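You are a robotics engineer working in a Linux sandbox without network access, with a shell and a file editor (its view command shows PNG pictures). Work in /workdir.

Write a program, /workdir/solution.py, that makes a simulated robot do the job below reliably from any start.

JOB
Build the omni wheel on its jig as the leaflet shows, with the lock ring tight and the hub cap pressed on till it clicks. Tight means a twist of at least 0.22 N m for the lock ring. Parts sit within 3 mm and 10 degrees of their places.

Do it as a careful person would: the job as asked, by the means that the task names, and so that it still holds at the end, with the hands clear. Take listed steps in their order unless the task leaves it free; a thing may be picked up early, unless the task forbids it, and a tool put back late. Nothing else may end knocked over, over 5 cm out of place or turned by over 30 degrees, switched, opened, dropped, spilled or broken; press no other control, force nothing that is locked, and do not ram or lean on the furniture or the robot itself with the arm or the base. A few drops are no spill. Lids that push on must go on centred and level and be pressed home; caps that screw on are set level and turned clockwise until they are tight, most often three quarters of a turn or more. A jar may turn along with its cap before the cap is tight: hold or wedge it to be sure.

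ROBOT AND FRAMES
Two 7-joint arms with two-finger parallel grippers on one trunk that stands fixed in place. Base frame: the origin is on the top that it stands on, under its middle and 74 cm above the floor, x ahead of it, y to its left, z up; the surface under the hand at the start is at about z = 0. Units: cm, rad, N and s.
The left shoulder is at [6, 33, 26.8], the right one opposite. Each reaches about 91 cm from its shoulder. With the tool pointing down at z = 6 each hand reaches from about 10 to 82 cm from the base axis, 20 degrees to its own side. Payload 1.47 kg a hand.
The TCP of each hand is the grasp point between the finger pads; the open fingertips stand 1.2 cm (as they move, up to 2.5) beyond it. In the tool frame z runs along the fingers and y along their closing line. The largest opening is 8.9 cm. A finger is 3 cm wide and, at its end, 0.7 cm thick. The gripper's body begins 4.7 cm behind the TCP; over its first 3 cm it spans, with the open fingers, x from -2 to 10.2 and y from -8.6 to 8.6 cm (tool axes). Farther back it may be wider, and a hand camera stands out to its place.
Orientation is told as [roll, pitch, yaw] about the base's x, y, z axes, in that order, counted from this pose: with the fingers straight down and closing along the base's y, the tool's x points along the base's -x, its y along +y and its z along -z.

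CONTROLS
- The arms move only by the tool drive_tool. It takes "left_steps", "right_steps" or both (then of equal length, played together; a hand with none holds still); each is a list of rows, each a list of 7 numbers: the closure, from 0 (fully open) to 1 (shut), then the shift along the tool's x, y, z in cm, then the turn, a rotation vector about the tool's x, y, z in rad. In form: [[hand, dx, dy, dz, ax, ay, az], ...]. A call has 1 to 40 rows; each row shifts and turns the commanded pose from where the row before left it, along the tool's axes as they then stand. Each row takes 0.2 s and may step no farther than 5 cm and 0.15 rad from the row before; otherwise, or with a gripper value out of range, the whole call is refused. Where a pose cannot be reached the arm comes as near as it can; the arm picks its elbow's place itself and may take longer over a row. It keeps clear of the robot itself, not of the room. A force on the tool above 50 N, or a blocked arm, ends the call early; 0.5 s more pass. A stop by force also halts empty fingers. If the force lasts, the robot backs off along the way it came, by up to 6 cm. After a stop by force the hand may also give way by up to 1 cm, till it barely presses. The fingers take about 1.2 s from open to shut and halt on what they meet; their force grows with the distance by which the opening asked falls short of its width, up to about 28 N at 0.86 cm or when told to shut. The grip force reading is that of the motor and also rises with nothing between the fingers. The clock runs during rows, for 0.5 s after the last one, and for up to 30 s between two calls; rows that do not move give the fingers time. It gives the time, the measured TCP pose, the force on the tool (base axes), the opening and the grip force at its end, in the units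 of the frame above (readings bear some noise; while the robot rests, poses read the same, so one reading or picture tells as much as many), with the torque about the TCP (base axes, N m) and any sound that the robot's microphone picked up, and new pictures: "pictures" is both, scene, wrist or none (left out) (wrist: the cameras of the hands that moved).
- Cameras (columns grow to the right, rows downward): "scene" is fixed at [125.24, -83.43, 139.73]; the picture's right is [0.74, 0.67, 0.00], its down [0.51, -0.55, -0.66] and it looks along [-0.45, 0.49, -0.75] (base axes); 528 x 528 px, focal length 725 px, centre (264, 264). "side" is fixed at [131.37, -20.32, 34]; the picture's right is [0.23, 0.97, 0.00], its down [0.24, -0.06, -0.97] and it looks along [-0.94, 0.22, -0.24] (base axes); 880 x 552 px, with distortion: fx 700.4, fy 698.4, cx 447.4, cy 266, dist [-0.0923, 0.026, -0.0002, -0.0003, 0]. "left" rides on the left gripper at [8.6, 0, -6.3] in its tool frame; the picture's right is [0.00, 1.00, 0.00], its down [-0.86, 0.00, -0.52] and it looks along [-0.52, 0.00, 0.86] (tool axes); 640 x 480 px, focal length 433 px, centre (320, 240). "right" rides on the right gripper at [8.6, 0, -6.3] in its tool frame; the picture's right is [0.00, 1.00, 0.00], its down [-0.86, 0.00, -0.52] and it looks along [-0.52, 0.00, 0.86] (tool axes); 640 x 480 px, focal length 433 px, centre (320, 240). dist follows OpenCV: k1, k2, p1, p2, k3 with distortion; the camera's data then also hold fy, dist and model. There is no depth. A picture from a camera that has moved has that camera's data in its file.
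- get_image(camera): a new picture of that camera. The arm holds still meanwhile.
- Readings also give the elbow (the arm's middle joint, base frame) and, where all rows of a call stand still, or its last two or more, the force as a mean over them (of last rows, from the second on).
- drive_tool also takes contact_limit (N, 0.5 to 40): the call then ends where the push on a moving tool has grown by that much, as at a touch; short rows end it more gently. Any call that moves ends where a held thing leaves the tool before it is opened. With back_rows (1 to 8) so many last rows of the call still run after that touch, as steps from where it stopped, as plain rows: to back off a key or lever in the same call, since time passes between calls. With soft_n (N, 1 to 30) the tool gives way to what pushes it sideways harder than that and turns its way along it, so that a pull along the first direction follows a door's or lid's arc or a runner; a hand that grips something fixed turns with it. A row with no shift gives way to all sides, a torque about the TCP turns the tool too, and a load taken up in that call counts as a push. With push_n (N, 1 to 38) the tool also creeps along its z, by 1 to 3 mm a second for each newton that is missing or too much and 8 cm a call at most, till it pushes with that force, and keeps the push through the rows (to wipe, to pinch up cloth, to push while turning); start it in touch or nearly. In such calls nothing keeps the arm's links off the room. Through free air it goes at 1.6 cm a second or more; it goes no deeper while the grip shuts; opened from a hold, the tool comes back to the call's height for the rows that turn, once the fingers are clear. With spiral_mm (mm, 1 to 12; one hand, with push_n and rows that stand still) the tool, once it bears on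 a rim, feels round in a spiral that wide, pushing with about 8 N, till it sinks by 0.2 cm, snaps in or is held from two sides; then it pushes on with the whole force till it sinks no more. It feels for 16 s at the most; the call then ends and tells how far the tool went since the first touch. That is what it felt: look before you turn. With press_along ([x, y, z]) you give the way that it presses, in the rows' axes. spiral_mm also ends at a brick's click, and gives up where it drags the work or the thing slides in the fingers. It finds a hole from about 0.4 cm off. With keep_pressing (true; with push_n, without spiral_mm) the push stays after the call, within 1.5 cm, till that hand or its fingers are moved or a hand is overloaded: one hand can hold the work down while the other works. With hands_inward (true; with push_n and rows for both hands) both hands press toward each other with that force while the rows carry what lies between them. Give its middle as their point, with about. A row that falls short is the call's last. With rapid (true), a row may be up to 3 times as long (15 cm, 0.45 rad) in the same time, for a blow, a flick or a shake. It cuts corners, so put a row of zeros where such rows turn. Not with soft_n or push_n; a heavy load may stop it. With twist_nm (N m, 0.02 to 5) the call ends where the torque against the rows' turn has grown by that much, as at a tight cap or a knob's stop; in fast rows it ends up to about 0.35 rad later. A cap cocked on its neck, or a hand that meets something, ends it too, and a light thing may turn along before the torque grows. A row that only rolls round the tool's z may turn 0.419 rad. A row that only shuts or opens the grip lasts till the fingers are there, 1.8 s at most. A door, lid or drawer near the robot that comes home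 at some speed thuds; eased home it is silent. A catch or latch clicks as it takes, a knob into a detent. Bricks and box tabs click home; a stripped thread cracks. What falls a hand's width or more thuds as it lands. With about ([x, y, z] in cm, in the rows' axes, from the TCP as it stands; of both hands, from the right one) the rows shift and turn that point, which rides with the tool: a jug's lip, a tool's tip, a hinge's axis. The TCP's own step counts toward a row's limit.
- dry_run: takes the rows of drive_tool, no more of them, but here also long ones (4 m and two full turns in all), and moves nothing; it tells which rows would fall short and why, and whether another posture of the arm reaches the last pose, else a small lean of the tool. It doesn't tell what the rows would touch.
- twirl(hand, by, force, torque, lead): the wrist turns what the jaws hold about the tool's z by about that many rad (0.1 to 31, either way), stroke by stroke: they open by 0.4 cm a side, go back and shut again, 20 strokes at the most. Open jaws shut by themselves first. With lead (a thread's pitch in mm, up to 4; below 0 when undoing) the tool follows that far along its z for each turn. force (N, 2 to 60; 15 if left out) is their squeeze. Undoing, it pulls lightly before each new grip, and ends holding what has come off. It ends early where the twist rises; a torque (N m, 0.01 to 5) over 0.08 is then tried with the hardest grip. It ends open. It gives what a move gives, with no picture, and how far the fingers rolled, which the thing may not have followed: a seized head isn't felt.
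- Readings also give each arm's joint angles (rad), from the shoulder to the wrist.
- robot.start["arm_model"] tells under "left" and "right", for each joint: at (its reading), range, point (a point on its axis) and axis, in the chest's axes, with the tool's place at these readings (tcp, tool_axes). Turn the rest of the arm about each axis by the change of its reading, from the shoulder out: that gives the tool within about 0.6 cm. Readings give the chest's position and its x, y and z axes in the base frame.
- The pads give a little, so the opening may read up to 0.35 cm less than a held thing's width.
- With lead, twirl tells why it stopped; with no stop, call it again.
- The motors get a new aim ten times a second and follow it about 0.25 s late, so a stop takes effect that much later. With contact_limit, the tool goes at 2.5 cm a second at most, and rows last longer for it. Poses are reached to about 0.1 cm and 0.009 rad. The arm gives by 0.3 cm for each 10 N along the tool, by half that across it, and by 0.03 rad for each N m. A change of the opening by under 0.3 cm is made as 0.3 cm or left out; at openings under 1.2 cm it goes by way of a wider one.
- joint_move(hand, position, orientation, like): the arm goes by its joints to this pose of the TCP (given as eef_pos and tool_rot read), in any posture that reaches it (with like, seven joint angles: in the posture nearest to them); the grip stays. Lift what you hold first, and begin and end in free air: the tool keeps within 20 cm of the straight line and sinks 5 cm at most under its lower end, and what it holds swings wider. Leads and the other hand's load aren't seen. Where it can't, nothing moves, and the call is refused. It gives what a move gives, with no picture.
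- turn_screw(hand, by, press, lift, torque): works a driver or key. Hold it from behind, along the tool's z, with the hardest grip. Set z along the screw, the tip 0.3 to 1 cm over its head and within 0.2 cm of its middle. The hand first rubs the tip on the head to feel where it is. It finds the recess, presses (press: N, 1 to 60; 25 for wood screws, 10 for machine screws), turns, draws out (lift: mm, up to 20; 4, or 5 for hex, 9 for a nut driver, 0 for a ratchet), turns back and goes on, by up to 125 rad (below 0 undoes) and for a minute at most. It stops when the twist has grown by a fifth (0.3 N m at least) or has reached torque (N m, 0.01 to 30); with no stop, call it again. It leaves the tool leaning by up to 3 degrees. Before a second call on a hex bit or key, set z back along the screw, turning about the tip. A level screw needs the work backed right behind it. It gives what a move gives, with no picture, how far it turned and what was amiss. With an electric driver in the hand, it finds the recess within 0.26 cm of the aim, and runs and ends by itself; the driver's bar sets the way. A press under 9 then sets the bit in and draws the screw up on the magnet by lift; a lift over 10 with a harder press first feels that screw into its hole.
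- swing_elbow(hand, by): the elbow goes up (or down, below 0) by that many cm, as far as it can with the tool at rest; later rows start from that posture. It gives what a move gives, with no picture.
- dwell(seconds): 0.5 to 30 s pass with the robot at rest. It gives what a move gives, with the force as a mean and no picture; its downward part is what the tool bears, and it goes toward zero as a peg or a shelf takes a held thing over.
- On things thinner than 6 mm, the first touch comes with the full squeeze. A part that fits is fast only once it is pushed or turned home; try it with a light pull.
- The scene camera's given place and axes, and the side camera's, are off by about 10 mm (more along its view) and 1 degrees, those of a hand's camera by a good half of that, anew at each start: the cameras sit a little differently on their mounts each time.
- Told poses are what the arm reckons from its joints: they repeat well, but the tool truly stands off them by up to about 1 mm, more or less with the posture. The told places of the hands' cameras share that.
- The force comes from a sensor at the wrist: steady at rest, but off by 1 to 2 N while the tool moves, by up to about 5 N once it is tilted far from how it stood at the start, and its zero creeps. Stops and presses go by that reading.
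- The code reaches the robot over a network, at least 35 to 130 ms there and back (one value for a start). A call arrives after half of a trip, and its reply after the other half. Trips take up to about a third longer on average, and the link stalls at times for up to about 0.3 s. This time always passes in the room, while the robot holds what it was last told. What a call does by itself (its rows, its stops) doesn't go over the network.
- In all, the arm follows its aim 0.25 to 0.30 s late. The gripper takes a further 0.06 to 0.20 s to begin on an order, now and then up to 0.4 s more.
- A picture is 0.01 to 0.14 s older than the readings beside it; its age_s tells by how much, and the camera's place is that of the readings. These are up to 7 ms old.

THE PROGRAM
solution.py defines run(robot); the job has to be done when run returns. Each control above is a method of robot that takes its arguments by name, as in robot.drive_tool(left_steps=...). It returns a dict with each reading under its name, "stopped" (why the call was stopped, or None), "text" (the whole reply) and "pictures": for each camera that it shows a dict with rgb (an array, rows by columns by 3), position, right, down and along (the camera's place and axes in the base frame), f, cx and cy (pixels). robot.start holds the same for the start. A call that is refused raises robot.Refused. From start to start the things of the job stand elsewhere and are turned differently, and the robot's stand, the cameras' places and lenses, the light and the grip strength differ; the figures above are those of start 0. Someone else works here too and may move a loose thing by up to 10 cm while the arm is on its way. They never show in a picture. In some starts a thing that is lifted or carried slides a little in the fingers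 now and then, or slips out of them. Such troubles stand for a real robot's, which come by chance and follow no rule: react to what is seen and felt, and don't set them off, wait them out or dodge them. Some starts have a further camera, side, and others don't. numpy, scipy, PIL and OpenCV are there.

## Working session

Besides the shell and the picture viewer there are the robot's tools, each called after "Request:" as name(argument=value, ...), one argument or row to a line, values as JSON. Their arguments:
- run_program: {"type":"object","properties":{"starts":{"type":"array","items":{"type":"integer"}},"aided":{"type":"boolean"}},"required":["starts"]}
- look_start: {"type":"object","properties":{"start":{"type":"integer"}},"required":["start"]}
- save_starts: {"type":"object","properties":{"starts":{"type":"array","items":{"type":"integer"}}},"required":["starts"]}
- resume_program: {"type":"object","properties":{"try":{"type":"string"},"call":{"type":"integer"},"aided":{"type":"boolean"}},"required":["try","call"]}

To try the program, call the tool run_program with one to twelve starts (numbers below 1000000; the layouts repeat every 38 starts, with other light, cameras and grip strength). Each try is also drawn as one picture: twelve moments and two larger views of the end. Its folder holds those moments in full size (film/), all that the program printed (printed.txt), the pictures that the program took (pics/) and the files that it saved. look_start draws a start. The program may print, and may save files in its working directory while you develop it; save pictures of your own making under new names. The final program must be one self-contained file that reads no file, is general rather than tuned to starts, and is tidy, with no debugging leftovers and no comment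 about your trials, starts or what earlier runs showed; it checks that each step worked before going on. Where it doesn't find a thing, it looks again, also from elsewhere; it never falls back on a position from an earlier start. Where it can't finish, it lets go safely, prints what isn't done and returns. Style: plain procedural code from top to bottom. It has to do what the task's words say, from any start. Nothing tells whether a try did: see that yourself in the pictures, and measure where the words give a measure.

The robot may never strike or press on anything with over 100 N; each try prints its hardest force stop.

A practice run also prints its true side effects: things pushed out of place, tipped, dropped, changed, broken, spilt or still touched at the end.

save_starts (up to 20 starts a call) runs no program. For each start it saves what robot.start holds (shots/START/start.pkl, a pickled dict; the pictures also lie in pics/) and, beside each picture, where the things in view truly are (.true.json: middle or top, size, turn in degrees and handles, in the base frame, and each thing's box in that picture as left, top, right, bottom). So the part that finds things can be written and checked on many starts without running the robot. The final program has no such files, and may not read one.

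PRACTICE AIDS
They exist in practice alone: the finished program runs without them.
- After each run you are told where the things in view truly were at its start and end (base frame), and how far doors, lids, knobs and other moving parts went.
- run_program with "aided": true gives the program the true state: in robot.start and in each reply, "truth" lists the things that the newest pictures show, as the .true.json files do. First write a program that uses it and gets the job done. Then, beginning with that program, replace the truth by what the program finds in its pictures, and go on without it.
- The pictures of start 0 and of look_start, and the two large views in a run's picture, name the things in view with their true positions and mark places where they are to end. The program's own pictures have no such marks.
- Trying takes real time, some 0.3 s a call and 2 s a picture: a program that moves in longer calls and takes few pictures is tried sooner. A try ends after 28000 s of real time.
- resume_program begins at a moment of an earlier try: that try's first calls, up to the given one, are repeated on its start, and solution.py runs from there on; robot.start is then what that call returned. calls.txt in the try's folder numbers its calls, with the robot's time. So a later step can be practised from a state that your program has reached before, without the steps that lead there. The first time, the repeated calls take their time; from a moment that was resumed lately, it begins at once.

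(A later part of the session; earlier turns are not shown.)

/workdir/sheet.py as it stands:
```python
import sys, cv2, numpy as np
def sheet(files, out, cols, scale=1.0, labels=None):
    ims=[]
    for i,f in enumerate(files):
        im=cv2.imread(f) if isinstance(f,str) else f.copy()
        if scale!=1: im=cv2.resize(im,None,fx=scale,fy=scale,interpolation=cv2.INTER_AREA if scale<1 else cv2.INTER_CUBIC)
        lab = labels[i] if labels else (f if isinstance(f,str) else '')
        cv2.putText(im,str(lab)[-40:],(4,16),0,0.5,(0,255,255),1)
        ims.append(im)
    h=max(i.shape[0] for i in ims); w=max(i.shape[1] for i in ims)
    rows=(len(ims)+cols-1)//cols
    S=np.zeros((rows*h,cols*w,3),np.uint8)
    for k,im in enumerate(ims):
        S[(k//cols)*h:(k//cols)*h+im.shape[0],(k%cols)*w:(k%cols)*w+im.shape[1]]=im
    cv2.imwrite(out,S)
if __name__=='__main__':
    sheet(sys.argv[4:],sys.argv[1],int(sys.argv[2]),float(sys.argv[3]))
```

```bash
cd /workdir && wc -l src/*.py devrun.py dev.py && cat src/a_head.py src/b_shapes.py src/c_vision.py
```

```text
   73 src/a_head.py
   76 src/b_shapes.py
  266 src/c_vision.py
  216 src/d_arms.py
  145 src/e_moves.py
  184 src/f_find.py
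  328 src/g_job.py
   52 devrun.py
   48 dev.py
 1388 total
"""Builds the omni wheel on its jig: hub, grooved plate, six rollers, cover plate, lock ring, hub cap.

Lengths are in cm and angles in rad. A pose is a 4 x 4 matrix in the base frame.
"""
import contextlib

import cv2
import numpy as np
from scipy.sparse.csgraph import dijkstra
from scipy.spatial.distance import cdist
from scipy.spatial.transform import Rotation

HANDS = ("left", "right")
SIXTH = np.pi / 3


class Trouble(Exception):
    """A step did not work out."""


# ---------------------------------------------------------------- poses

def spin(axis, angle):
    """Rotation matrices about x, y or z (axis 0, 1, 2) for one angle or an array of them."""
    angle = np.asarray(angle, float)
    i, j = (axis + 1) % 3, (axis + 2) % 3
    m = np.zeros(angle.shape + (3, 3))
    m[..., axis, axis] = 1
    m[..., i, i] = m[..., j, j] = np.cos(angle)
    m[..., j, i] = np.sin(angle)
    m[..., i, j] = -np.sin(angle)
    return m


def frame(position=(0, 0, 0), rotation=np.eye(3)):
    pose = np.eye(4)
    pose[:3, :3], pose[:3, 3] = rotation, position
    return pose


def shift(x=0.0, y=0.0, z=0.0, yaw=0.0):
    return frame((x, y, z), spin(2, yaw))


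def nudge(six):
    return frame(six[:3], Rotation.from_rotvec(six[3:6]).as_matrix())


def between(a, b):
    """Shift and rotation vector that lead from pose a to pose b, in the axes of a."""
    step = np.linalg.inv(a) @ b
    return np.r_[step[:3, 3], Rotation.from_matrix(step[:3, :3]).as_rotvec()]


def apply(pose, points):
    return np.asarray(points, float) @ pose[:3, :3].T + pose[:3, 3]


def heading(pose):
    return np.arctan2(pose[1, 0], pose[0, 0])


def wrap(angle, period=2 * np.pi):
    return (angle + period / 2) % period - period / 2


def apart(a, b):
    return np.linalg.norm(a[:2, 3] - b[:2, 3])


DOWN = frame(rotation=np.diag([-1.0, 1.0, -1.0]))


# ---------------------------------------------------------------- shapes, each a list of convex pieces from the top down

def turned(profile, sides=48, x=0.0, y=0.0):
    """Corner points of a round or hexagonal body; the profile lists (distance to the flats, height)."""
    a = (np.arange(sides) + 0.5) * 2 * np.pi / sides
    k = 1 / np.cos(np.pi / sides)
    return np.vstack([np.c_[x + k * r * np.cos(a), y + k * r * np.sin(a), np.full(sides, z)] for r, z in profile])


def slab(corners, low, high):
    return np.array([(x, y, z) for z in (low, high) for x, y in corners], float)


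def oblong(half_x, half_y, low, high):
    return slab([(-half_x, -half_y), (half_x, -half_y), (half_x, half_y), (-half_x, half_y)], low, high)


def spoked(height):
    """A plate with a hexagonal hole and six spokes; a roller's bay lies along x."""
    rim = [(6.355 * np.sin(a), 6.355 * np.cos(a)) for a in np.linspace(-0.232, 0.232, 5)]
    sector = [slab(rim + [(0.43, 4.38), (-0.43, 4.38)], 0, height),
              slab([(-0.42, 2.3), (0.42, 2.3), (0.43, 4.5), (-0.43, 4.5)], 0, height),
              slab([(1.46, -0.843), (2.4, -1.386), (2.4, 1.386), (1.46, 0.843)], 0, height)]
    return [piece @ spin(2, k * SIXTH) for k in range(6) for piece in sector]


JIG_SEAT, JIG_POST = 2.5, 3.8
JIG_HALF = (8.49, 4.47)
SCREWS = [(x, y) for x in (-7.44, 7.44) for y in (-3.42, 3.42)]
FLANGE, PLATE_THICK, COVER_THICK, COVER_HIGH, HUB_HIGH = 1.2, 0.9, 0.4, 1.4, 5.6
RING_HIGH, CAP_HIGH = 1.1, 1.5
ROLLER_R, ROLLER_ORBIT, ROLLER_AXIS, BOARD_TOP = 1.35, 5.2, 0.6, 1.0
BARREL = [(1.355 - 0.109 * z * z, z) for z in np.linspace(-1.58, 1.58, 9)]

SHAPES = {
    "jig": [turned([(0.425, 1.03)], 24, x, y) for x, y in SCREWS] + [turned([(2.04, 2.36)]), oblong(*JIG_HALF, 0, 0.82)],
    "hub": [turned([(0.575, HUB_HIGH)]), turned([(0.7, 4.89), (0.7, 5.35), (0.575, HUB_HIGH)]),
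            turned([(1.095, 3.44), (1.095, 4.66), (0.96, 4.89)]),
            turned([(1.41, 3.09), (1.15, 3.44)], 6), turned([(1.41, FLANGE), (1.41, 3.09)], 6),
            turned([(2.19, FLANGE)]), turned([(2.19, 0), (2.19, FLANGE)])],
    "grooved plate": spoked(PLATE_THICK),
    "cover plate": [piece for piece in spoked(COVER_THICK)] + [turned([(2.25, 0), (2.25, COVER_HIGH)])],
    "roller": [turned(BARREL, 32) @ spin(1, np.pi / 2)],
    "lock ring": [turned([(2.27, 0), (2.27, RING_HIGH)])],
    "hub cap": [turned([(1.37, 0), (1.37, 1.09), (1.3, 1.22), (0.75, 1.4), (0.3, CAP_HIGH)])],
    "board": [oblong(8.0, 7.8, 0, BOARD_TOP)],
}
COLOUR = {"jig": "black", "hub": "metal", "grooved plate": "black", "cover plate": "red", "roller": "green",
          "lock ring": "blue", "hub cap": "yellow", "board": "wood"}
PERIOD = {"jig": np.pi, "hub": SIXTH, "grooved plate": SIXTH, "cover plate": SIXTH, "roller": np.pi,
          "lock ring": 0.0, "hub cap": 0.0, "board": np.pi / 2}
SURE = {"jig": 0.55, "hub": 0.4, "grooved plate": 0.45, "cover plate": 0.5, "roller": 0.55, "lock ring": 0.55,
        "hub cap": 0.55}  # the share of a part's outline that has to show for it to count as seen

LEAFLET_FACE = frame((0, -9.5, 0.2), spin(0, 1.082))
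LEAFLET = np.array([(x, y, z) for x in (-21, 21) for y, z in ((-9.65, 0), (4.6, 26.7), (9.65, 0))])
LEAFLET_PRINT = {"black": [(-17.7, 23.2), (-13, 22.2), (5, 23.6), (-8, 3.1), (-14, 4.7), (13.7, 6.6), (6, 3.1)],
                 "red": [(-15, 14.7), (-10, 6.4), (9.9, 7.3), (9.9, 2.3)],
                 "green": [(15.2, 22.3), (15.4, 24.5), (-10.4, 4.9), (-13, 6.1), (7.1, 4.8), (12.6, 4.8)],
                 "blue": [(-6.1, 14.3), (-4, 14.3), (-1, 17.6)],
                 "yellow": [(5, 14.3), (9, 17.6), (9.9, 4.8), (-10.2, 8.3)],
                 "blank": [(15, 14), (18, 11), (13, 11), (13, 17), (0, 4), (-3, 7.5), (2.5, 6), (-18, 8), (-17, 2), (17.5, 5),
                           (10, 28.5), (17, 28.5), (-8.7, 15.5), (1, 14.5), (-9, 24), (-18, 19.5), (9.5, 23.5)]}


def tip_reach(width):
    """How far the fingertips stand beyond the TCP at this opening."""
    return 1.2 + np.sqrt(5.5 ** 2 - (width / 2 - 0.89) ** 2) - 4.2


def finger_shapes(width):
    tip = tip_reach(width)
    side = [(-0.03, 0.03), (0.75, 0.03), (1.2, -2.0), (3.2, -6.0), (-0.03, -6.0)]
    return [np.array([(x, s * (width / 2 + y), tip + z) for x in (-1.53, 1.53) for y, z in side]) for s in (-1, 1)]


# ---------------------------------------------------------------- pictures

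SHARP = 5
MOUNT = {name: np.zeros(6) for name in ("scene", "side", *HANDS)}  # how each camera sits off its told place
EDGE = {"red": 0.04, "green": 0.04, "blue": 0.04, "yellow": 0.04, "black": 0.04, "metal": 0.02}  # faintest edge that counts


def camera(shot):
    return shot["camera"] @ nudge(MOUNT[shot["name"]])


def project(shot, points, pose=None):
    """Pixels of points given in the base frame; what is out of the lens's reach lands far outside the picture."""
    pose = camera(shot) if pose is None else pose
    local = (points - pose[:3, 3]) @ pose[:3, :3]
    xy = local[..., :2] / np.maximum(local[..., 2:], 0.5)
    r2 = np.minimum((xy ** 2).sum(-1, keepdims=True), 1.5)
    return xy * (1 + shot["dist"][0] * r2 + shot["dist"][1] * r2 ** 2) * shot["focal"] + shot["centre"]


def sample(image, uv, outside=0.0):
    uv = np.clip(uv, -999, 9999).astype(np.float32)
    return cv2.remap(image, uv[..., 0], uv[..., 1], cv2.INTER_LINEAR, borderValue=outside)


def paint(mask, uv, value=1.0):
    corners = np.round(np.clip(uv, -4000, 4000) * 8).astype(np.int32)
    cv2.fillConvexPoly(mask, cv2.convexHull(corners), value, shift=3)


def tint(shot, colour):
    """How much each pixel looks like this colour, judged against the light grey table."""
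    if colour not in shot:
        rgb = shot["rgb"].astype(np.float32)
        some = rgb[::4, ::4].reshape(-1, 3) + 1
        pale = some[some.min(1) / some.max(1) >= np.percentile(some.min(1) / some.max(1), 40)]
        pale = pale[pale.sum(1) >= 0.6 * np.percentile(pale.sum(1), 90)]
        shot["smooth"] = cv2.GaussianBlur(rgb, (0, 0), 0.7) / np.median(pale, 0)
        r, g, b = np.moveaxis(shot["smooth"], 2, 0)
        grey = 0.3 * r + 0.5 * g + 0.2 * b
        shot["red"] = (r - np.maximum(g, b)) / (r + 0.15)
        shot["green"] = (g - np.maximum(r, b)) / (g + 0.15)
        shot["blue"] = (b - np.maximum(r, 0.8 * g)) / (b + 0.15)
        shot["yellow"] = (np.minimum(r, 1.2 * g) - b) / (np.minimum(r, 1.2 * g) + 0.15)
        shot["black"] = -np.log(grey + 0.25)
        shot["metal"] = grey
    return shot[colour]


def outline(shot, kind, pose, screens=()):
    """Points on the part's visible edges (in its own frame) and the outward normals there (in the picture).

    Screens are convex things that hide what lies lower than their top.
    """
    eye = camera(shot)
    layered = kind in ("jig", "hub")
    tops, body = np.full(shot["hidden"].shape, -9, np.float32), np.zeros_like(shot["hidden"])
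    for screen in sorted(screens, key=lambda screen: screen[:, 2].max()):
        paint(tops, project(shot, screen, eye), float(screen[:, 2].max()))
    tops[shot["hidden"] > 0] = 999
    flat = [project(shot, apply(pose, piece), eye) for piece in SHAPES[kind]]
    if not layered:
        for uv in flat:
            paint(body, uv)
    points, normals = [], []
    for piece, uv in zip(SHAPES[kind], flat):
        a = cv2.convexHull(uv.astype(np.float32), returnPoints=False).ravel()
        b = np.roll(a, -1)
        length = np.linalg.norm(uv[b] - uv[a], axis=1) + 1e-9
        ends = np.cumsum(length)
        at = np.arange(1.0, ends[-1], max(3.0, ends[-1] / 200))
        i = np.searchsorted(ends, at)
        t = 1 - ((ends[i] - at) / length[i])[:, None]
        here = uv[a[i]] + t * (uv[b[i]] - uv[a[i]])
        out = ((uv[b] - uv[a]) / length[:, None])[i] @ [[0, -1], [1, 0]]
        out *= np.sign(((here - uv[a].mean(0)) * out).sum(1))[:, None]
        if len(at):
            near = here[:, None] + out[:, None] * np.array([-3, 0, 2, 3.5])[:, None]
            spots = piece[a[i]] + t * (piece[b[i]] - piece[a[i]])
            seen = sample(tops, near, 999).max(1) < apply(pose, spots)[:, 2] + 0.1
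            seen &= sample(body, near)[:, 0 if layered else 2:].max(1) == 0
            points.append(spots[seen])
            normals.append(out[seen])
        if layered:
            paint(body, uv)
    return np.vstack(points + [np.zeros((0, 3))]), np.vstack(normals + [np.zeros((0, 2))])


def edges(shot, kind, pose, span, screens=()):
    """For each outline point: where the picture's edge lies within span pixels of it, and whether there is one."""
    points, normals = outline(shot, kind, pose, screens)
    if len(points) == 0:
        return points, normals, np.zeros((0, 2)), np.zeros(0, bool)
    here = project(shot, apply(pose, points))
    steps = np.arange(-span - 1, span + 1.1, 0.5)
    line = here[:, None] + normals[:, None] * steps[:, None]
    along = (normals @ [[0, 1], [-1, 0]])[:, None]
    image = tint(shot, COLOUR[kind])
    profile = sum(sample(image, line + k * along) for k in (-1, 0, 1)) / 3
    slope = profile[:, :-2] - profile[:, 2:]
    if kind in ("jig", "hub"):
        slope = np.abs(slope)
    slope[sample(shot["hidden"], line[:, 1:-1], 1) > 0] = 0
    peak = (slope[:, 1:-1] >= slope[:, :-2]) & (slope[:, 1:-1] >= slope[:, 2:])
    k = np.argmax(peak * slope[:, 1:-1] * np.exp(-(steps[2:-2] / span) ** 2), 1) + 1
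    found = peak.any(1) & (slope[np.arange(len(k)), k] > EDGE[COLOUR[kind]])
    if SHARP and COLOUR[kind] not in ("black", "metal"):
        profile = sum(sample(shot["smooth"], line + k * along) for k in (-1, 0, 1))
        slope = np.linalg.norm(profile[:, :-2] - profile[:, 2:], axis=2)
        k = np.argmax(slope[:, 1:-1] * np.exp(-((np.arange(1, slope.shape[1] - 1) - k[:, None]) / SHARP) ** 2), 1) + 1
    low, top, high = (slope[np.arange(len(k)), k + d] for d in (-1, 0, 1))
    fine = np.clip((high - low) / np.maximum(2 * (2 * top - low - high), 1e-6), -0.5, 0.5)
    return points, normals, here + normals * (steps[k + 1] + 0.5 * fine)[:, None], found


def fit(shots, kind, pose, slack, screens=(), spans=(8, 5, 3, 2.5), mount=False):
    """Lays the part's outline on the pictures' edges. Gives the pose and the share of the outline that agrees.

    slack is how far the pose may be off in each of its six freedoms; with mount, the camera's seat is fitted too.
    """
    name = shots[0]["name"]
    scale = np.r_[slack, np.array([0.6, 0.6, 0.6, 0.02, 0.02, 0.02]) * mount]
    free = np.flatnonzero(scale)
    value, seat = np.zeros(12), MOUNT[name].copy()
    for span in spans:
        seen = [edges(shot, kind, pose @ nudge(value), span, screens) for shot in shots]
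        found = np.concatenate([s[3] for s in seen])
        if found.sum() < 12:
            return pose, 0.0

        def misses(v):
            at, off = pose @ nudge(v), nudge(seat + v[6:])
            return np.concatenate([((project(shot, apply(at, p), shot["camera"] @ off) - target) * n).sum(1)
                                   for shot, (p, n, target, _) in zip(shots, seen)])

        miss = misses(value)
        jacobian = np.stack([(misses(value + 1e-4 * np.eye(12)[i]) - miss) / 1e-4 for i in free], 1) * scale[free]
        step = np.zeros(len(free))
        for _ in range(6):
            weight = found / (1 + ((miss + jacobian @ step) / (0.25 * span)) ** 2)
            step = -np.linalg.solve(jacobian.T * weight @ jacobian + np.eye(len(free)),
                                    jacobian.T * weight @ miss + value[free] / scale[free])
        value[free] += step * scale[free]
        MOUNT[name] = seat + value[6:]
    return pose @ nudge(value), float(np.mean(found & (np.abs(misses(value)) < 1.2)))


def snap(shot, kind, pose, reach, turn, screens=()):
    """The pose within this reach and turn at which the part's outline covers the most edges."""
    image = cv2.GaussianBlur(tint(shot, COLOUR[kind]), (0, 0), 1.2)
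    slopes = [cv2.Sobel(image, cv2.CV_32F, *d, scale=1 / 8) for d in ((1, 0), (0, 1))]
    steps = np.arange(-reach, reach + 1e-6, 0.1)
    moves = np.stack(np.meshgrid(steps, steps, [0.0]), -1).reshape(-1, 3)
    best = (-1.0, pose)
    for angle in np.arange(-turn, turn + 1e-6, 0.04):
        at = pose @ shift(yaw=angle)
        points, normals = (x[::2] for x in outline(shot, kind, at, screens))
        if len(points) < 10:
            continue
        uv = project(shot, apply(at, points) + moves[:, None])
        slope = -(sample(slopes[0], uv) * normals[:, 0] + sample(slopes[1], uv) * normals[:, 1])
        slope = np.abs(slope) if kind in ("jig", "hub") else slope
        score = np.clip(slope / EDGE[COLOUR[kind]], 0, 1.5).mean(1)
        if score.max() > best[0]:
            best = (score.max(), shift(*moves[score.argmax()]) @ at)
    return best[1]




def stain(shot, colour):
    """Which pixels are of this colour, from 0 to 1; "ink" is any colour or black."""
    key, hues = colour + " stain", ("red", "green", "blue", "yellow")
    if key not in shot:
        if colour == "ink":
            value = np.max([stain(shot, c) for c in (*hues, "black")], 0)
        elif colour == "black":
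            value = np.minimum((0.5 - tint(shot, "metal")) / 0.12, (0.3 - np.max([tint(shot, c) for c in hues], 0)) / 0.1)
        elif colour == "wood":
            value = np.maximum(tint(shot, "yellow"), tint(shot, "green")) / 0.1 - 2
        else:
            value = (tint(shot, colour) - (0.45 if colour == "yellow" else 0.15)) / 0.1
        shot[key] = np.clip(value, 0, 1).astype(np.float32)
    return shot[key]


def visible(shot, screens=()):
    hidden = shot["hidden"].copy()
    eye = camera(shot)
    for screen in screens:
        if ((screen - eye[:3, 3]) @ eye[:3, 2]).max() > 1:
            paint(hidden, project(shot, screen, eye))
    return (hidden == 0).astype(np.float32)


def spot(shot, kind, middle, reach, screens=()):
    """Where on the table within reach of the middle the picture shows the part, as a list of (score, pose)."""
    corners = np.vstack(SHAPES[kind])
    radius = np.linalg.norm(corners[:, :2], axis=1).max()
    cell = 0.2 + 0.03 * radius
    steps = np.arange(-reach - 12, reach + 12, cell)
    level = middle[2, 3] + {"jig": 0.8, "hub": 1.8, "roller": 0.0}.get(kind, 0.7 * corners[:, 2].max())
    ground = np.stack(np.meshgrid(steps + middle[0, 3], steps + middle[1, 3], [level]), -1)[:, :, 0]
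    uv = project(shot, ground)
    seen = sample(visible(shot, screens), uv) * (camera(shot)[2, 3] > 0.3 * np.linalg.norm(ground - camera(shot)[:3, 3], axis=2))
    if kind == "hub":
        grey = cv2.GaussianBlur(sample(tint(shot, "metal"), uv), (0, 0), 0.7)
        busy = np.clip(cv2.morphologyEx(grey, cv2.MORPH_GRADIENT, np.ones((5, 5))) / (grey + 0.3) / 0.12 - 0.7, 0, 1)
        other = np.max([sample(stain(shot, c), uv) for c in ("red", "green", "blue", "yellow")] + [grey < 0.3], 0)
        marks = busy * (1 - cv2.dilate(cv2.erode(other, np.ones((3, 3))), np.ones((9, 9)))) * seen
        clutter = np.maximum(busy * seen, 0.3 * (1 - seen))
    else:
        marks = clutter = sample(stain(shot, COLOUR[kind]), uv) * seen
    half = int((max(radius, corners[:, 2].max()) + 3) / cell)
    slant = camera(shot)[:2, 2] / max(-camera(shot)[2, 2], 0.6)
    gap = 0.5 + 0.15 * np.ptp(corners[:, 2])
    best, turns = np.zeros(seen.shape), np.zeros(seen.shape)
    for yaw in np.arange(0, PERIOD[kind], 0.1) if radius > 5 else [0.0]:
        inside = np.zeros((2 * half + 1,) * 2, np.uint8)
        for piece in SHAPES[kind]:
            points = apply(shift(z=middle[2, 3] - level, yaw=yaw), piece)
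            paint(inside, (points[:, :2] + points[:, 2:] * slant) / cell + half)
        far = cv2.distanceTransform(1 - inside, cv2.DIST_L2, 5) * cell
        outside = (far > gap) & (far < gap + 1.2)
        part, part_seen, rim, rim_seen = [cv2.filter2D(image, -1, (area / area.sum()).astype(np.float32)) for image, area in
                                          ((marks, inside), (seen, inside), (clutter, outside), (seen, outside))]
        score = (part / np.maximum(part_seen, 0.6) - rim / np.maximum(rim_seen, 0.3)) * np.minimum(1, 2 * rim_seen)
        turns[score > best] = yaw
        best = np.maximum(best, score)
    best[np.hypot(*np.meshgrid(steps, steps)) > reach] = 0
    peaks = (best == cv2.dilate(best, np.ones((15, 15)))) & (best > 0.2)
    found = [(best[j, i], shift(*ground[j, i, :2], middle[2, 3], turns[j, i])) for j, i in np.argwhere(peaks)]
    return sorted(found, key=lambda item: -item[0])[:12]


def spot_leaflet(shot):
    """Where the picture shows the leaflet's print best, as (score, pose)."""
    eye, seen = camera(shot), visible(shot)

    def grid(*axes):
        return np.stack(np.meshgrid(*axes), -1).reshape(-1, 3)

    def best_of(places, blur, count):
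        turn, foot = spin(2, places[:, 2]), places * [1, 1, 0]
        middle = foot + turn @ apply(LEAFLET_FACE, (0, 15, 0))
        sight = eye[:3, 3] - middle
        facing = (sight * (turn @ LEAFLET_FACE[:3, 2])).sum(1) > 0.15 * np.linalg.norm(sight, axis=1)
        ahead = -sight @ eye[:3, 2] > 0.5 * np.linalg.norm(sight, axis=1)
        some = np.flatnonzero(facing & ahead)
        sums = np.zeros((2, 2, len(places)))
        for colour, marks in LEAFLET_PRINT.items():
            image = cv2.GaussianBlur(stain(shot, "ink" if colour == "blank" else colour), (0, 0), blur)
            marks = apply(LEAFLET_FACE, np.c_[marks, np.zeros(len(marks))])
            for first in range(0, len(some), 20000):
                i = some[first:first + 20000]
                uv = project(shot, marks @ np.swapaxes(turn[i], 1, 2) + foot[i, None], eye)
                clear = sample(seen, uv)
                sums[int(colour == "blank")][:, i] += [(sample(image, uv) * clear).sum(1), clear.sum(1)]
        score = sums[0, 0] / (sums[0, 1] + 4) - (sums[1, 0] + 0.3) / (sums[1, 1] + 2)
        return score.max(), places[np.argsort(-score)[:count]]

    blur = 4.0 if shot["name"] in HANDS else 2.0
    _, rough = best_of(grid(np.arange(-20, 105, 1.5), np.arange(-90, 90, 1.5), np.arange(0, 2 * np.pi, 0.1)), 1.6 * blur, 20)
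    near = grid(np.arange(-1.2, 1.3, 0.3), np.arange(-1.2, 1.3, 0.3), np.arange(-0.08, 0.09, 0.02))
    score, [(x, y, yaw)] = best_of((rough[:, None] + near).reshape(-1, 3), blur, 1)
    return score, shift(x, y, 0, yaw)
```

```bash
cd /workdir && cat src/d_arms.py src/e_moves.py
```

```text
# ---------------------------------------------------------------- the arms and what they must keep clear of

SIDE = {"left": -1.0, "right": 1.0}  # the left arm is the mirror image of the right one
OTHER = {"left": "right", "right": "left"}
SHOULDER = np.array([6.0, -33.0, 26.8])
UPPER, FORE, WRIST = np.array([5.25, 0, 29.3]), np.array([-7.75, 0, 34.25]), np.array([-7.6, 0, 24.68])
LIMITS = np.array([(-3.05, 3.05), (-2.02, 2.05), (-3.05, 3.05), (-0.05, 3.15), (-3.05, 3.05), (-1.65, 3.1), (-3.05, 3.05)])
FLIP = np.diag([-1.0, -1.0, 1.0])
OPEN = 8.88
FLIGHT = HUB_HIGH + 0.7  # on their way, the arms and their loads stay above this height
EYE = frame((8.6, 0, -6.3), spin(1, -0.543) @ spin(2, np.pi / 2))

# (link, from, to, radius); links 0 to 3 count from the shoulder, 4 and 5 from the elbow, 6 from the wrist, 7 from the TCP
LINKS = [(0, (0, 0, -23), (0, 0, -12), 5.2), (0, (-7, 0, -23), (-7, 0, -23), 3.2),
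         (1, (0, 0, -8), (0, 0, 0), 5.2), (1, (0, 4, 0), (0, 4, 0), 5.2),
         (2, (0, 8, 0), (0, 7, 13), 5.2), (2, (0, 2, 14), (0, 0, 19), 5.0),
         (3, (1, 0, 23), (5.25, 0, 29.3), 5.0), (3, (5.25, 3, 29.3), (5.25, -4, 29.3), 5.0),
         (4, (0, -7, 0), (-7.75, -6, 10), 4.8), (4, (-7.75, -2, 11), (-7.75, 0, 17), 4.6),
         (5, (-7.75, 0, 20), (-7.75, -6.5, 25), 4.2), (5, (-7.75, -7, 26), (-7.75, -6.5, 34.25), 4.2),
         (5, (-7.75, 0, 34.25), (-7.75, 0, 34.25), 4.4),
         (6, (0, 3, 0), (-4, 1, 0), 4.4), (6, (-7.6, 0, -1), (-7.6, 0, 9), 4.3),
         (7, (0, 0, -12), (0, 0, -12), 4.4), (7, (0, -2.5, -8.3), (0, 2.5, -8.3), 3.6), (7, (-4.6, 0, -12), (-4.6, 0, -12), 2.9),
         (7, (5.5, 0, -11.5), (9.4, 0, -7.5), 2.2)]
MAST = [((0, 0, 1), (0, 0, 5), 5.0), ((-9, 0, 11), (5, 0, 10), 3.5), ((-1, 0, 10), (-16.5, 0, 70), 2.8),
        ((-16.5, 0, 73), (-9, 0, 80), 6.5)]

NOW = {}  # the robot, its last reading, and for each hand its closure and what it holds
ROOM = {}  # name: faces of a convex obstacle, as rows of outward normal and offset


def beads(start, end, radius):
    """A row of balls (x, y, z, radius) that stands in for a capsule."""
    count = int(np.ceil(np.linalg.norm(np.subtract(end, start)) / radius)) + 1
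    return np.c_[np.linspace(start, end, count), np.full(count, radius)]


ARM_BALLS = np.vstack([beads(*link[1:]) for link in LINKS])
ARM_LINK = np.concatenate([np.full(len(beads(*link[1:])), link[0]) for link in LINKS])
MAST_BALLS = np.vstack([beads(*part) for part in MAST])


def mirror(hand):
    return np.diag([1.0, SIDE[hand], 1.0])


def chain(q):
    """Axes and origins of the right arm's links for rows of joint angles; the last of them is the tool."""
    axes = [np.broadcast_to(np.eye(3), (len(q), 3, 3))]
    for joint in range(7):
        axes.append(axes[-1] @ spin(1 if joint % 2 else 2, q[:, joint]))
    axes[7] = axes[7] @ FLIP
    shoulder = np.broadcast_to(SHOULDER, (len(q), 3))
    elbow = shoulder + axes[3] @ UPPER
    wrist = elbow + axes[4] @ FORE
    return np.stack(axes, 1), np.stack([shoulder] * 4 + [elbow] * 2 + [wrist, wrist + axes[6] @ WRIST], 1)


def tool_at(hand, q):
    axes, origins = chain(np.array([q]))
    return frame(mirror(hand) @ origins[0, 7], mirror(hand) @ axes[0, 7] @ mirror(hand))


def arm_balls(hand, q, extra=np.zeros((0, 4))):
    """The arm's balls for rows of joint angles; extra balls ride with the tool."""
    axes, origins = chain(np.atleast_2d(q))
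    balls = np.vstack([ARM_BALLS, extra * [1, SIDE[hand], 1, 1]])
    link = np.r_[ARM_LINK, np.full(len(extra), 7)]
    centres = (np.einsum("nbij,bj->nbi", axes[:, link], balls[:, :3]) + origins[:, link]) @ mirror(hand)
    return centres, balls[:, 3], link


def solve(hand, pose, rolls):
    """Joint angles that reach the pose, nan where none do; rolls are turns of the last joint off its plainest angle."""
    tool = mirror(hand) @ pose[:3, :3] @ mirror(hand) @ FLIP
    reach = mirror(hand) @ pose[:3, 3] - SHOULDER
    seen = reach @ tool
    q7 = np.tile(wrap(rolls - np.arctan2(-seen[1], -seen[0])), 4)
    swing, lean = np.repeat([1, 1, -1, -1], len(rolls)), np.repeat([1, -1, 1, -1], len(rolls))
    r6 = tool @ spin(2, -q7)
    line = reach - r6 @ WRIST
    far = np.linalg.norm(line, axis=1)
    line /= far[:, None]
    with np.errstate(invalid="ignore", divide="ignore"):
        bend = np.arccos((far ** 2 - UPPER @ UPPER - FORE @ FORE) / (2 * np.linalg.norm(UPPER) * np.linalg.norm(FORE)))
        q4 = bend + np.arctan2(UPPER[0], UPPER[2]) - np.arctan2(FORE[0], FORE[2])
        flat = UPPER + spin(1, q4) @ FORE
        slant = np.arctan2(flat[:, 0], flat[:, 2])
        skew = (line * r6[:, :, 1]).sum(1)
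        across = (r6[:, :, 1] - skew[:, None] * line) / np.sqrt(1 - skew ** 2)[:, None]
        part = -skew / np.sqrt(1 - skew ** 2) / np.tan(q4 - slant)
        below = part[:, None] * across + (swing * np.sqrt(1 - part ** 2))[:, None] * np.cross(line, across)
    r3 = np.stack([below, np.cross(line, below), line], 2) @ spin(1, -slant)
    q2 = lean * np.arccos(np.clip(r3[:, 2, 2], -1, 1))
    q1 = np.arctan2(lean * r3[:, 1, 2], lean * r3[:, 0, 2])
    q3 = np.arctan2(lean * r3[:, 2, 1], -lean * r3[:, 2, 0])
    rest = np.swapaxes(r3 @ spin(1, q4), 1, 2) @ r6
    q5, q6 = np.arctan2(-rest[:, 0, 1], rest[:, 1, 1]), np.arctan2(-rest[:, 2, 0], rest[:, 2, 2])
    return np.c_[q1, q2, q3, q4, q5, q6, q7]


def prism(pose, points, grow=0.0):
    """Faces of the upright prism round these points of a thing."""
    points = apply(pose, points)
    normals = np.vstack([spin(2, heading(pose) + np.arange(12) * np.pi / 6)[:, :, 0], (0, 0, 1)])
    return np.c_[normals, (points @ normals.T).max(0) + grow * (1 - normals[:, 2])]


def gap_to(faces, centres, radii):
    return ((centres @ faces[:, :3].T - faces[:, 3]).max(-1) - radii).min(-1)


def gap_between(centres, radii, balls):
    far = cdist(centres.reshape(-1, 3), balls[:, :3]) - balls[:, 3]
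    return (far.min(1).reshape(centres.shape[:2]) - radii).min(1)


def joints(hand):
    return np.array(NOW["reading"][hand + "_joint angles"], float)


def standing(hand, q=None, links=7):
    centres, radii, link = arm_balls(hand, joints(hand) if q is None else q)
    return np.c_[centres[0], radii][link <= links]


def hand_balls(width, load=None):
    """Balls for the fingers at this opening and for a load, given as (kind, pose in the tool's frame)."""
    tip = tip_reach(width)
    balls = [(x, s * (width / 2 + r - 0.1), tip - back, r) for x in (-1.1, 0, 1.1) for s in (-1, 1)
             for back, r in ((0.45, 0.45), (1.4, 0.55), (2.8, 0.8))]
    balls += [(0, s * (width / 2 + out), tip - back, r) for s in (-1, 1) for out, back, r in ((1.3, 4.6, 1.5), (2.4, 6.4, 1.8))]
    if load:
        corners = apply(load[1], np.vstack(SHAPES[load[0]]))
        ways = Rotation.random(20, random_state=0).apply((0, 0, 1))
        balls += [(*corner, 0.3) for corner in corners[np.unique((corners @ ways.T).argmax(0))]]
    return np.array(balls)


def leeway(hand, q, extra, ignore=(), floor=0.0, other_links=7):
    """By how much each row of joint angles clears the room and the robot, beyond the margins that are due."""
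    centres, radii, link = arm_balls(hand, q, extra)
    moving = link >= 2
    body, size = centres[:, moving], radii[moving]
    gaps = [(body[..., 2] - size).min(1) - floor, gap_between(body, size, MAST_BALLS) - 0.8,
            gap_between(body, size, standing(OTHER[hand], links=other_links)) - 0.8]
    gaps += [gap_to(faces, body, size) for name, faces in ROOM.items() if name not in ignore]
    for outer, inner in ((link >= 6, link <= 3), (link == 5, link <= 1)):
        far = np.linalg.norm(centres[:, outer, None] - centres[:, None, inner], axis=3)
        gaps.append((far - radii[outer, None] - radii[inner]).min((1, 2)) - 0.5)
    return np.min(gaps, 0)


def posture(hand, poses, extra, ignore=(), floor=0.0):
    """The most comfortable way to reach all these poses: (cost, joint angles for each), or (inf, None)."""
    rolls = np.r_[np.arange(-8, 9) * 0.02, np.arange(0.2, 2 * np.pi - 0.19, 0.06)]
    q = np.stack([solve(hand, pose, rolls) for pose in poses], 1)
    inside = np.minimum(q - LIMITS[:, 0], LIMITS[:, 1] - q).min((1, 2))
    q = q[(inside > 0.06) & (np.abs(np.diff(q, axis=1)).max((1, 2), initial=0) < 1.2) & (q[..., 3].min(1) > 0.52)]
    if len(q) == 0:
        return np.inf, None
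    inside = np.minimum(q - LIMITS[:, 0], LIMITS[:, 1] - q).min((1, 2))
    cost = (np.abs(q[..., 2]).max(1) + 0.5 * np.abs(q[..., 4]).max(1) + 4 * np.maximum(0.35 - inside, 0)
            + 3 * np.maximum(0.8 - q[..., 3].min(1), 0) + 3 * np.maximum(0.4 - q[..., 5].min(1), 0)
            + 0.06 * np.abs(q[:, 0] - joints(hand)).sum(1))
    order = np.argsort(cost)[:60]
    for some in (order[:4], order[4::2]):
        if len(some) == 0:
            break
        rows = q[some].reshape(-1, 7)
        gap = leeway(hand, rows, extra, ignore, floor, 0).reshape(len(some), -1).min(1)
        wide = leeway(hand, rows, extra[:0], set(ROOM) - {"leaflet", "wall"}, -9, 0).reshape(len(some), -1).min(1)
        total = np.where(gap > 0, cost[some] + 0.5 * np.maximum(3 - wide, 0), np.inf)
        if total.min() < cost[order[0]] + 0.3:
            break
    return (total.min(), q[some[total.argmin()]]) if np.isfinite(total.min()) else (np.inf, None)


def route(hand, goal, extra):
    """Way points in joint space from where the arm is to the goal, clear of the room and the robot."""
    start = joints(hand)
    least = min(0.3, leeway(hand, np.array([start, goal]), extra, floor=FLIGHT).min() - 0.15)
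    weights = np.array([1, 1.2, 0.7, 0.8, 0.4, 0.4, 0.15])
    dice = np.random.default_rng(0)

    def free(a, b):
        count = int(np.linalg.norm((b - a) * weights) / 0.025) + 2
        return leeway(hand, np.linspace(a, b, count), extra, floor=FLIGHT).min() >= least

    if free(start, goal):
        return [goal]
    for spread in (0.15, 0.35, 0.7):
        nodes = start + dice.uniform(-0.3, 1.3, (260, 1)).clip(0, 1) * (goal - start)
        nodes += dice.normal(0, spread, nodes.shape) * dice.uniform(0.3, 1, (260, 1))
        nodes[::3, 1], nodes[::3, 3] = dice.uniform(-0.7, 0.7, 87), dice.uniform(0.8, 2.3, 87)
        nodes[::3, 5] = np.pi - nodes[::3, 1] - nodes[::3, 3]
        nodes = nodes.clip(LIMITS[:, 0] + 0.1, LIMITS[:, 1] - 0.1)
        nodes = np.vstack([start, goal, nodes[leeway(hand, nodes, extra, floor=FLIGHT) > least + 0.5]])
        length = cdist(nodes * weights, nodes * weights) + 0.2
        good = set()
        for _ in range(400):
            total, before = dijkstra(length, indices=1, return_predecessors=True)
            if not np.isfinite(total[0]):
                break
            path = [0]
            while path[-1] != 1:
                path.append(before[path[-1]])
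            for a, b in zip(path, path[1:]):
                if (a, b) not in good and not free(nodes[a], nodes[b]):
                    length[a, b] = length[b, a] = 0
                    break
                good.add((a, b))
            else:
                return list(nodes[path[1:]])
    raise Trouble(f"no free way for the {hand} arm")


# ---------------------------------------------------------------- moving and looking

def order(control, **arguments):
    """Calls one of the robot's controls and keeps its readings; gives the reason if it was stopped."""
    try:
        reply = getattr(NOW["robot"], control)(**arguments)
    except NOW["robot"].Refused as refusal:
        raise Trouble(f"{control} was refused: {refusal}")
    NOW["reading"] = {**NOW["reading"], **reply}
    NOW["heard"] += str(reply.get("heard", ""))
    if reply["stopped"] or control not in ("drive_tool", "joint_move", "get_image") or "push_n" in arguments:
        for hand in HANDS:
            NOW[hand]["aim"] = tool(hand)
    if "left the tool" in str(reply["stopped"]):
        raise Trouble("it slipped out of the fingers")
    return reply["stopped"]


def tool(hand):
    reading = NOW["reading"]
    turn = Rotation.from_euler("xyz", reading[hand + "_tool_rot"]).as_matrix()
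    return frame(reading[hand + "_eef_pos"], turn) @ DOWN


def opening(hand):
    return NOW["reading"][hand + "_grip_width"]


def rows_to(hand, start, goal, pace):
    move = between(start, goal)
    count = int(max(1, np.ceil(np.linalg.norm(move[:3]) / pace), np.ceil(np.linalg.norm(move[3:]) / 0.13)))
    steps = [Rotation.from_rotvec(-move[3:] * k / count).apply(move[:3] / count) for k in range(count)]
    return [[float(x) for x in (NOW[hand]["closure"], *step, *move[3:] / count)] for step in steps]


def drive(hand, rows, **options):
    for first in range(0, len(rows), 40):
        if order("drive_tool", **{hand + "_steps": rows[first:first + 40]}, **options):
            break
    return NOW["reading"]["stopped"]


def glide(hand, *goals, pace=2.5, **options):
    """Moves the tool in straight lines through these poses; tells whether it met something on the way."""
    rows = [row for start, goal in zip((NOW[hand]["aim"], *goals), goals) for row in rows_to(hand, start, goal, pace)]
    NOW[hand]["aim"] = goals[-1]
    stopped = drive(hand, rows, **options)
    if stopped and not options or not stopped and np.linalg.norm(between(tool(hand), goals[-1])[:3]) > 0.8:
        NOW[hand]["aim"] = tool(hand)
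        raise Trouble(stopped or f"the {hand} hand fell short")
    return bool(stopped)


def rise(hand, height):
    glide(hand, shift(z=height) @ NOW[hand]["aim"])


def set_jaws(hand, width):
    NOW[hand]["closure"] = float(np.clip(1 - width / OPEN, 0, 1))
    drive(hand, [[NOW[hand]["closure"]] + [0.0] * 6] * 2)


def follow(hand, goal):
    for point in route(hand, goal, hand_balls(opening(hand), NOW[hand]["load"])):
        start = joints(hand)
        legs = int(np.abs(point - start)[:6].max() / 0.9) + 1
        for q in np.linspace(start, point, legs + 1)[1:]:
            pose = tool_at(hand, q)
            angles = Rotation.from_matrix((pose @ DOWN)[:3, :3]).as_euler("xyz")
            if order("joint_move", hand=hand, position=pose[:3, 3].tolist(), orientation=angles.tolist(), like=q.tolist()):
                raise Trouble(NOW["reading"]["stopped"])
            NOW[hand]["aim"] = pose


def make_room(hand, postures):
    """Folds the other arm away unless it is well clear of these postures."""
    other = OTHER[hand]
    centres, radii, _ = arm_balls(hand, postures, hand_balls(OPEN))

    def room(q):
        return gap_between(centres, radii, standing(other, q)[ARM_LINK >= 2]).min()

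    if room(joints(other)) > 6:
        return
    folds = np.array([(q1, q2, 0, q4, 0, np.pi - q2 - q4, 1.6 * np.sign(joints(other)[6])) for q1 in np.arange(-2.4, 2.41, 0.2)
                      for q2, q4 in ((-0.45, 1.1), (-0.45, 1.75), (-0.1, 2.0), (0.2, 1.8))])
    folds = folds[leeway(other, folds, hand_balls(OPEN), floor=12) > 1]
    merit = np.array([min(room(q), 14) + 0.1 * min(apart(tool_at(other, q), tool_at(hand, postures[-1])), 70)
                      - 1.5 * np.abs(q - joints(other))[:6].sum() for q in folds])
    for q in folds[np.argsort(-merit)[:8]]:
        if room(q) > room(joints(other)) + 1:
            with contextlib.suppress(Trouble):
                return follow(other, q)


def travel(hand, postures):
    """Goes to the first of these postures, with the other arm out of the way of them all."""
    make_room(hand, np.vstack([np.linspace(joints(hand), postures[0], 8), postures]))
    follow(hand, postures[0])
    NOW["busy"] = hand


def shot_of(reading, name):
    picture = reading["pictures"][name]
    axes = Rotation.from_matrix(np.c_[picture["right"], picture["down"], picture["along"]]).as_matrix()
    shot = {"rgb": picture["rgb"], "camera": frame(picture["position"], axes), "name": name,
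            "focal": np.array([picture["f"], picture.get("fy", picture["f"])]), "dist": picture.get("dist", (0, 0)),
            "centre": np.array([picture["cx"], picture["cy"]]) - 0.5,
            "hidden": np.zeros(picture["rgb"].shape[:2], np.uint8)}
    eye = camera(shot)
    balls = [MAST_BALLS, *(standing(hand, links=5 if hand == name else 7) for hand in HANDS)]
    balls = np.vstack(balls + [(*(SHOULDER * [1, SIDE[hand], 0]), 7.0) for hand in HANDS])
    ring = turned([(1.0, 0.0)], 16)
    for ball in balls:
        sight = ball[:3] - eye[:3, 3]
        if sight @ eye[:3, 2] > max(ball[3], 0.45 * np.linalg.norm(sight)):
            facing = Rotation.align_vectors([sight], [(0, 0, 1)])[0]
            paint(shot["hidden"], project(shot, ball[:3] + facing.apply(ring * ball[3] * 1.1), eye))
    for hand in HANDS:
        for finger in finger_shapes(opening(hand)):
            corners = apply(tool(hand), finger)
            if ((corners - eye[:3, 3]) @ eye[:3, 2]).min() > 1:
                paint(shot["hidden"], project(shot, corners, eye))
    return shot


def look(name):
    if name in HANDS:
        order("dwell", seconds=0.5)
    order("get_image", camera=name)
    return shot_of(NOW["reading"], name)


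def view(hand, point, distance, yaws):
    """Points the hand's camera at a point, with the first of these turns of the tool that the arm can reach."""
    back = shift(*-apply(EYE, (0, 0, distance)))
    for tilt in (0.0, 0.3, -0.3, 0.6, -0.6):
        for yaw in yaws:
            pose = shift(*point, yaw) @ DOWN @ frame(rotation=spin(1, tilt)) @ back
            _, postures = posture(hand, [pose], hand_balls(opening(hand)), floor=FLIGHT + 1)
            if postures is not None:
                with contextlib.suppress(Trouble):
                    travel(hand, postures)
                    return look(hand)
    return None
```

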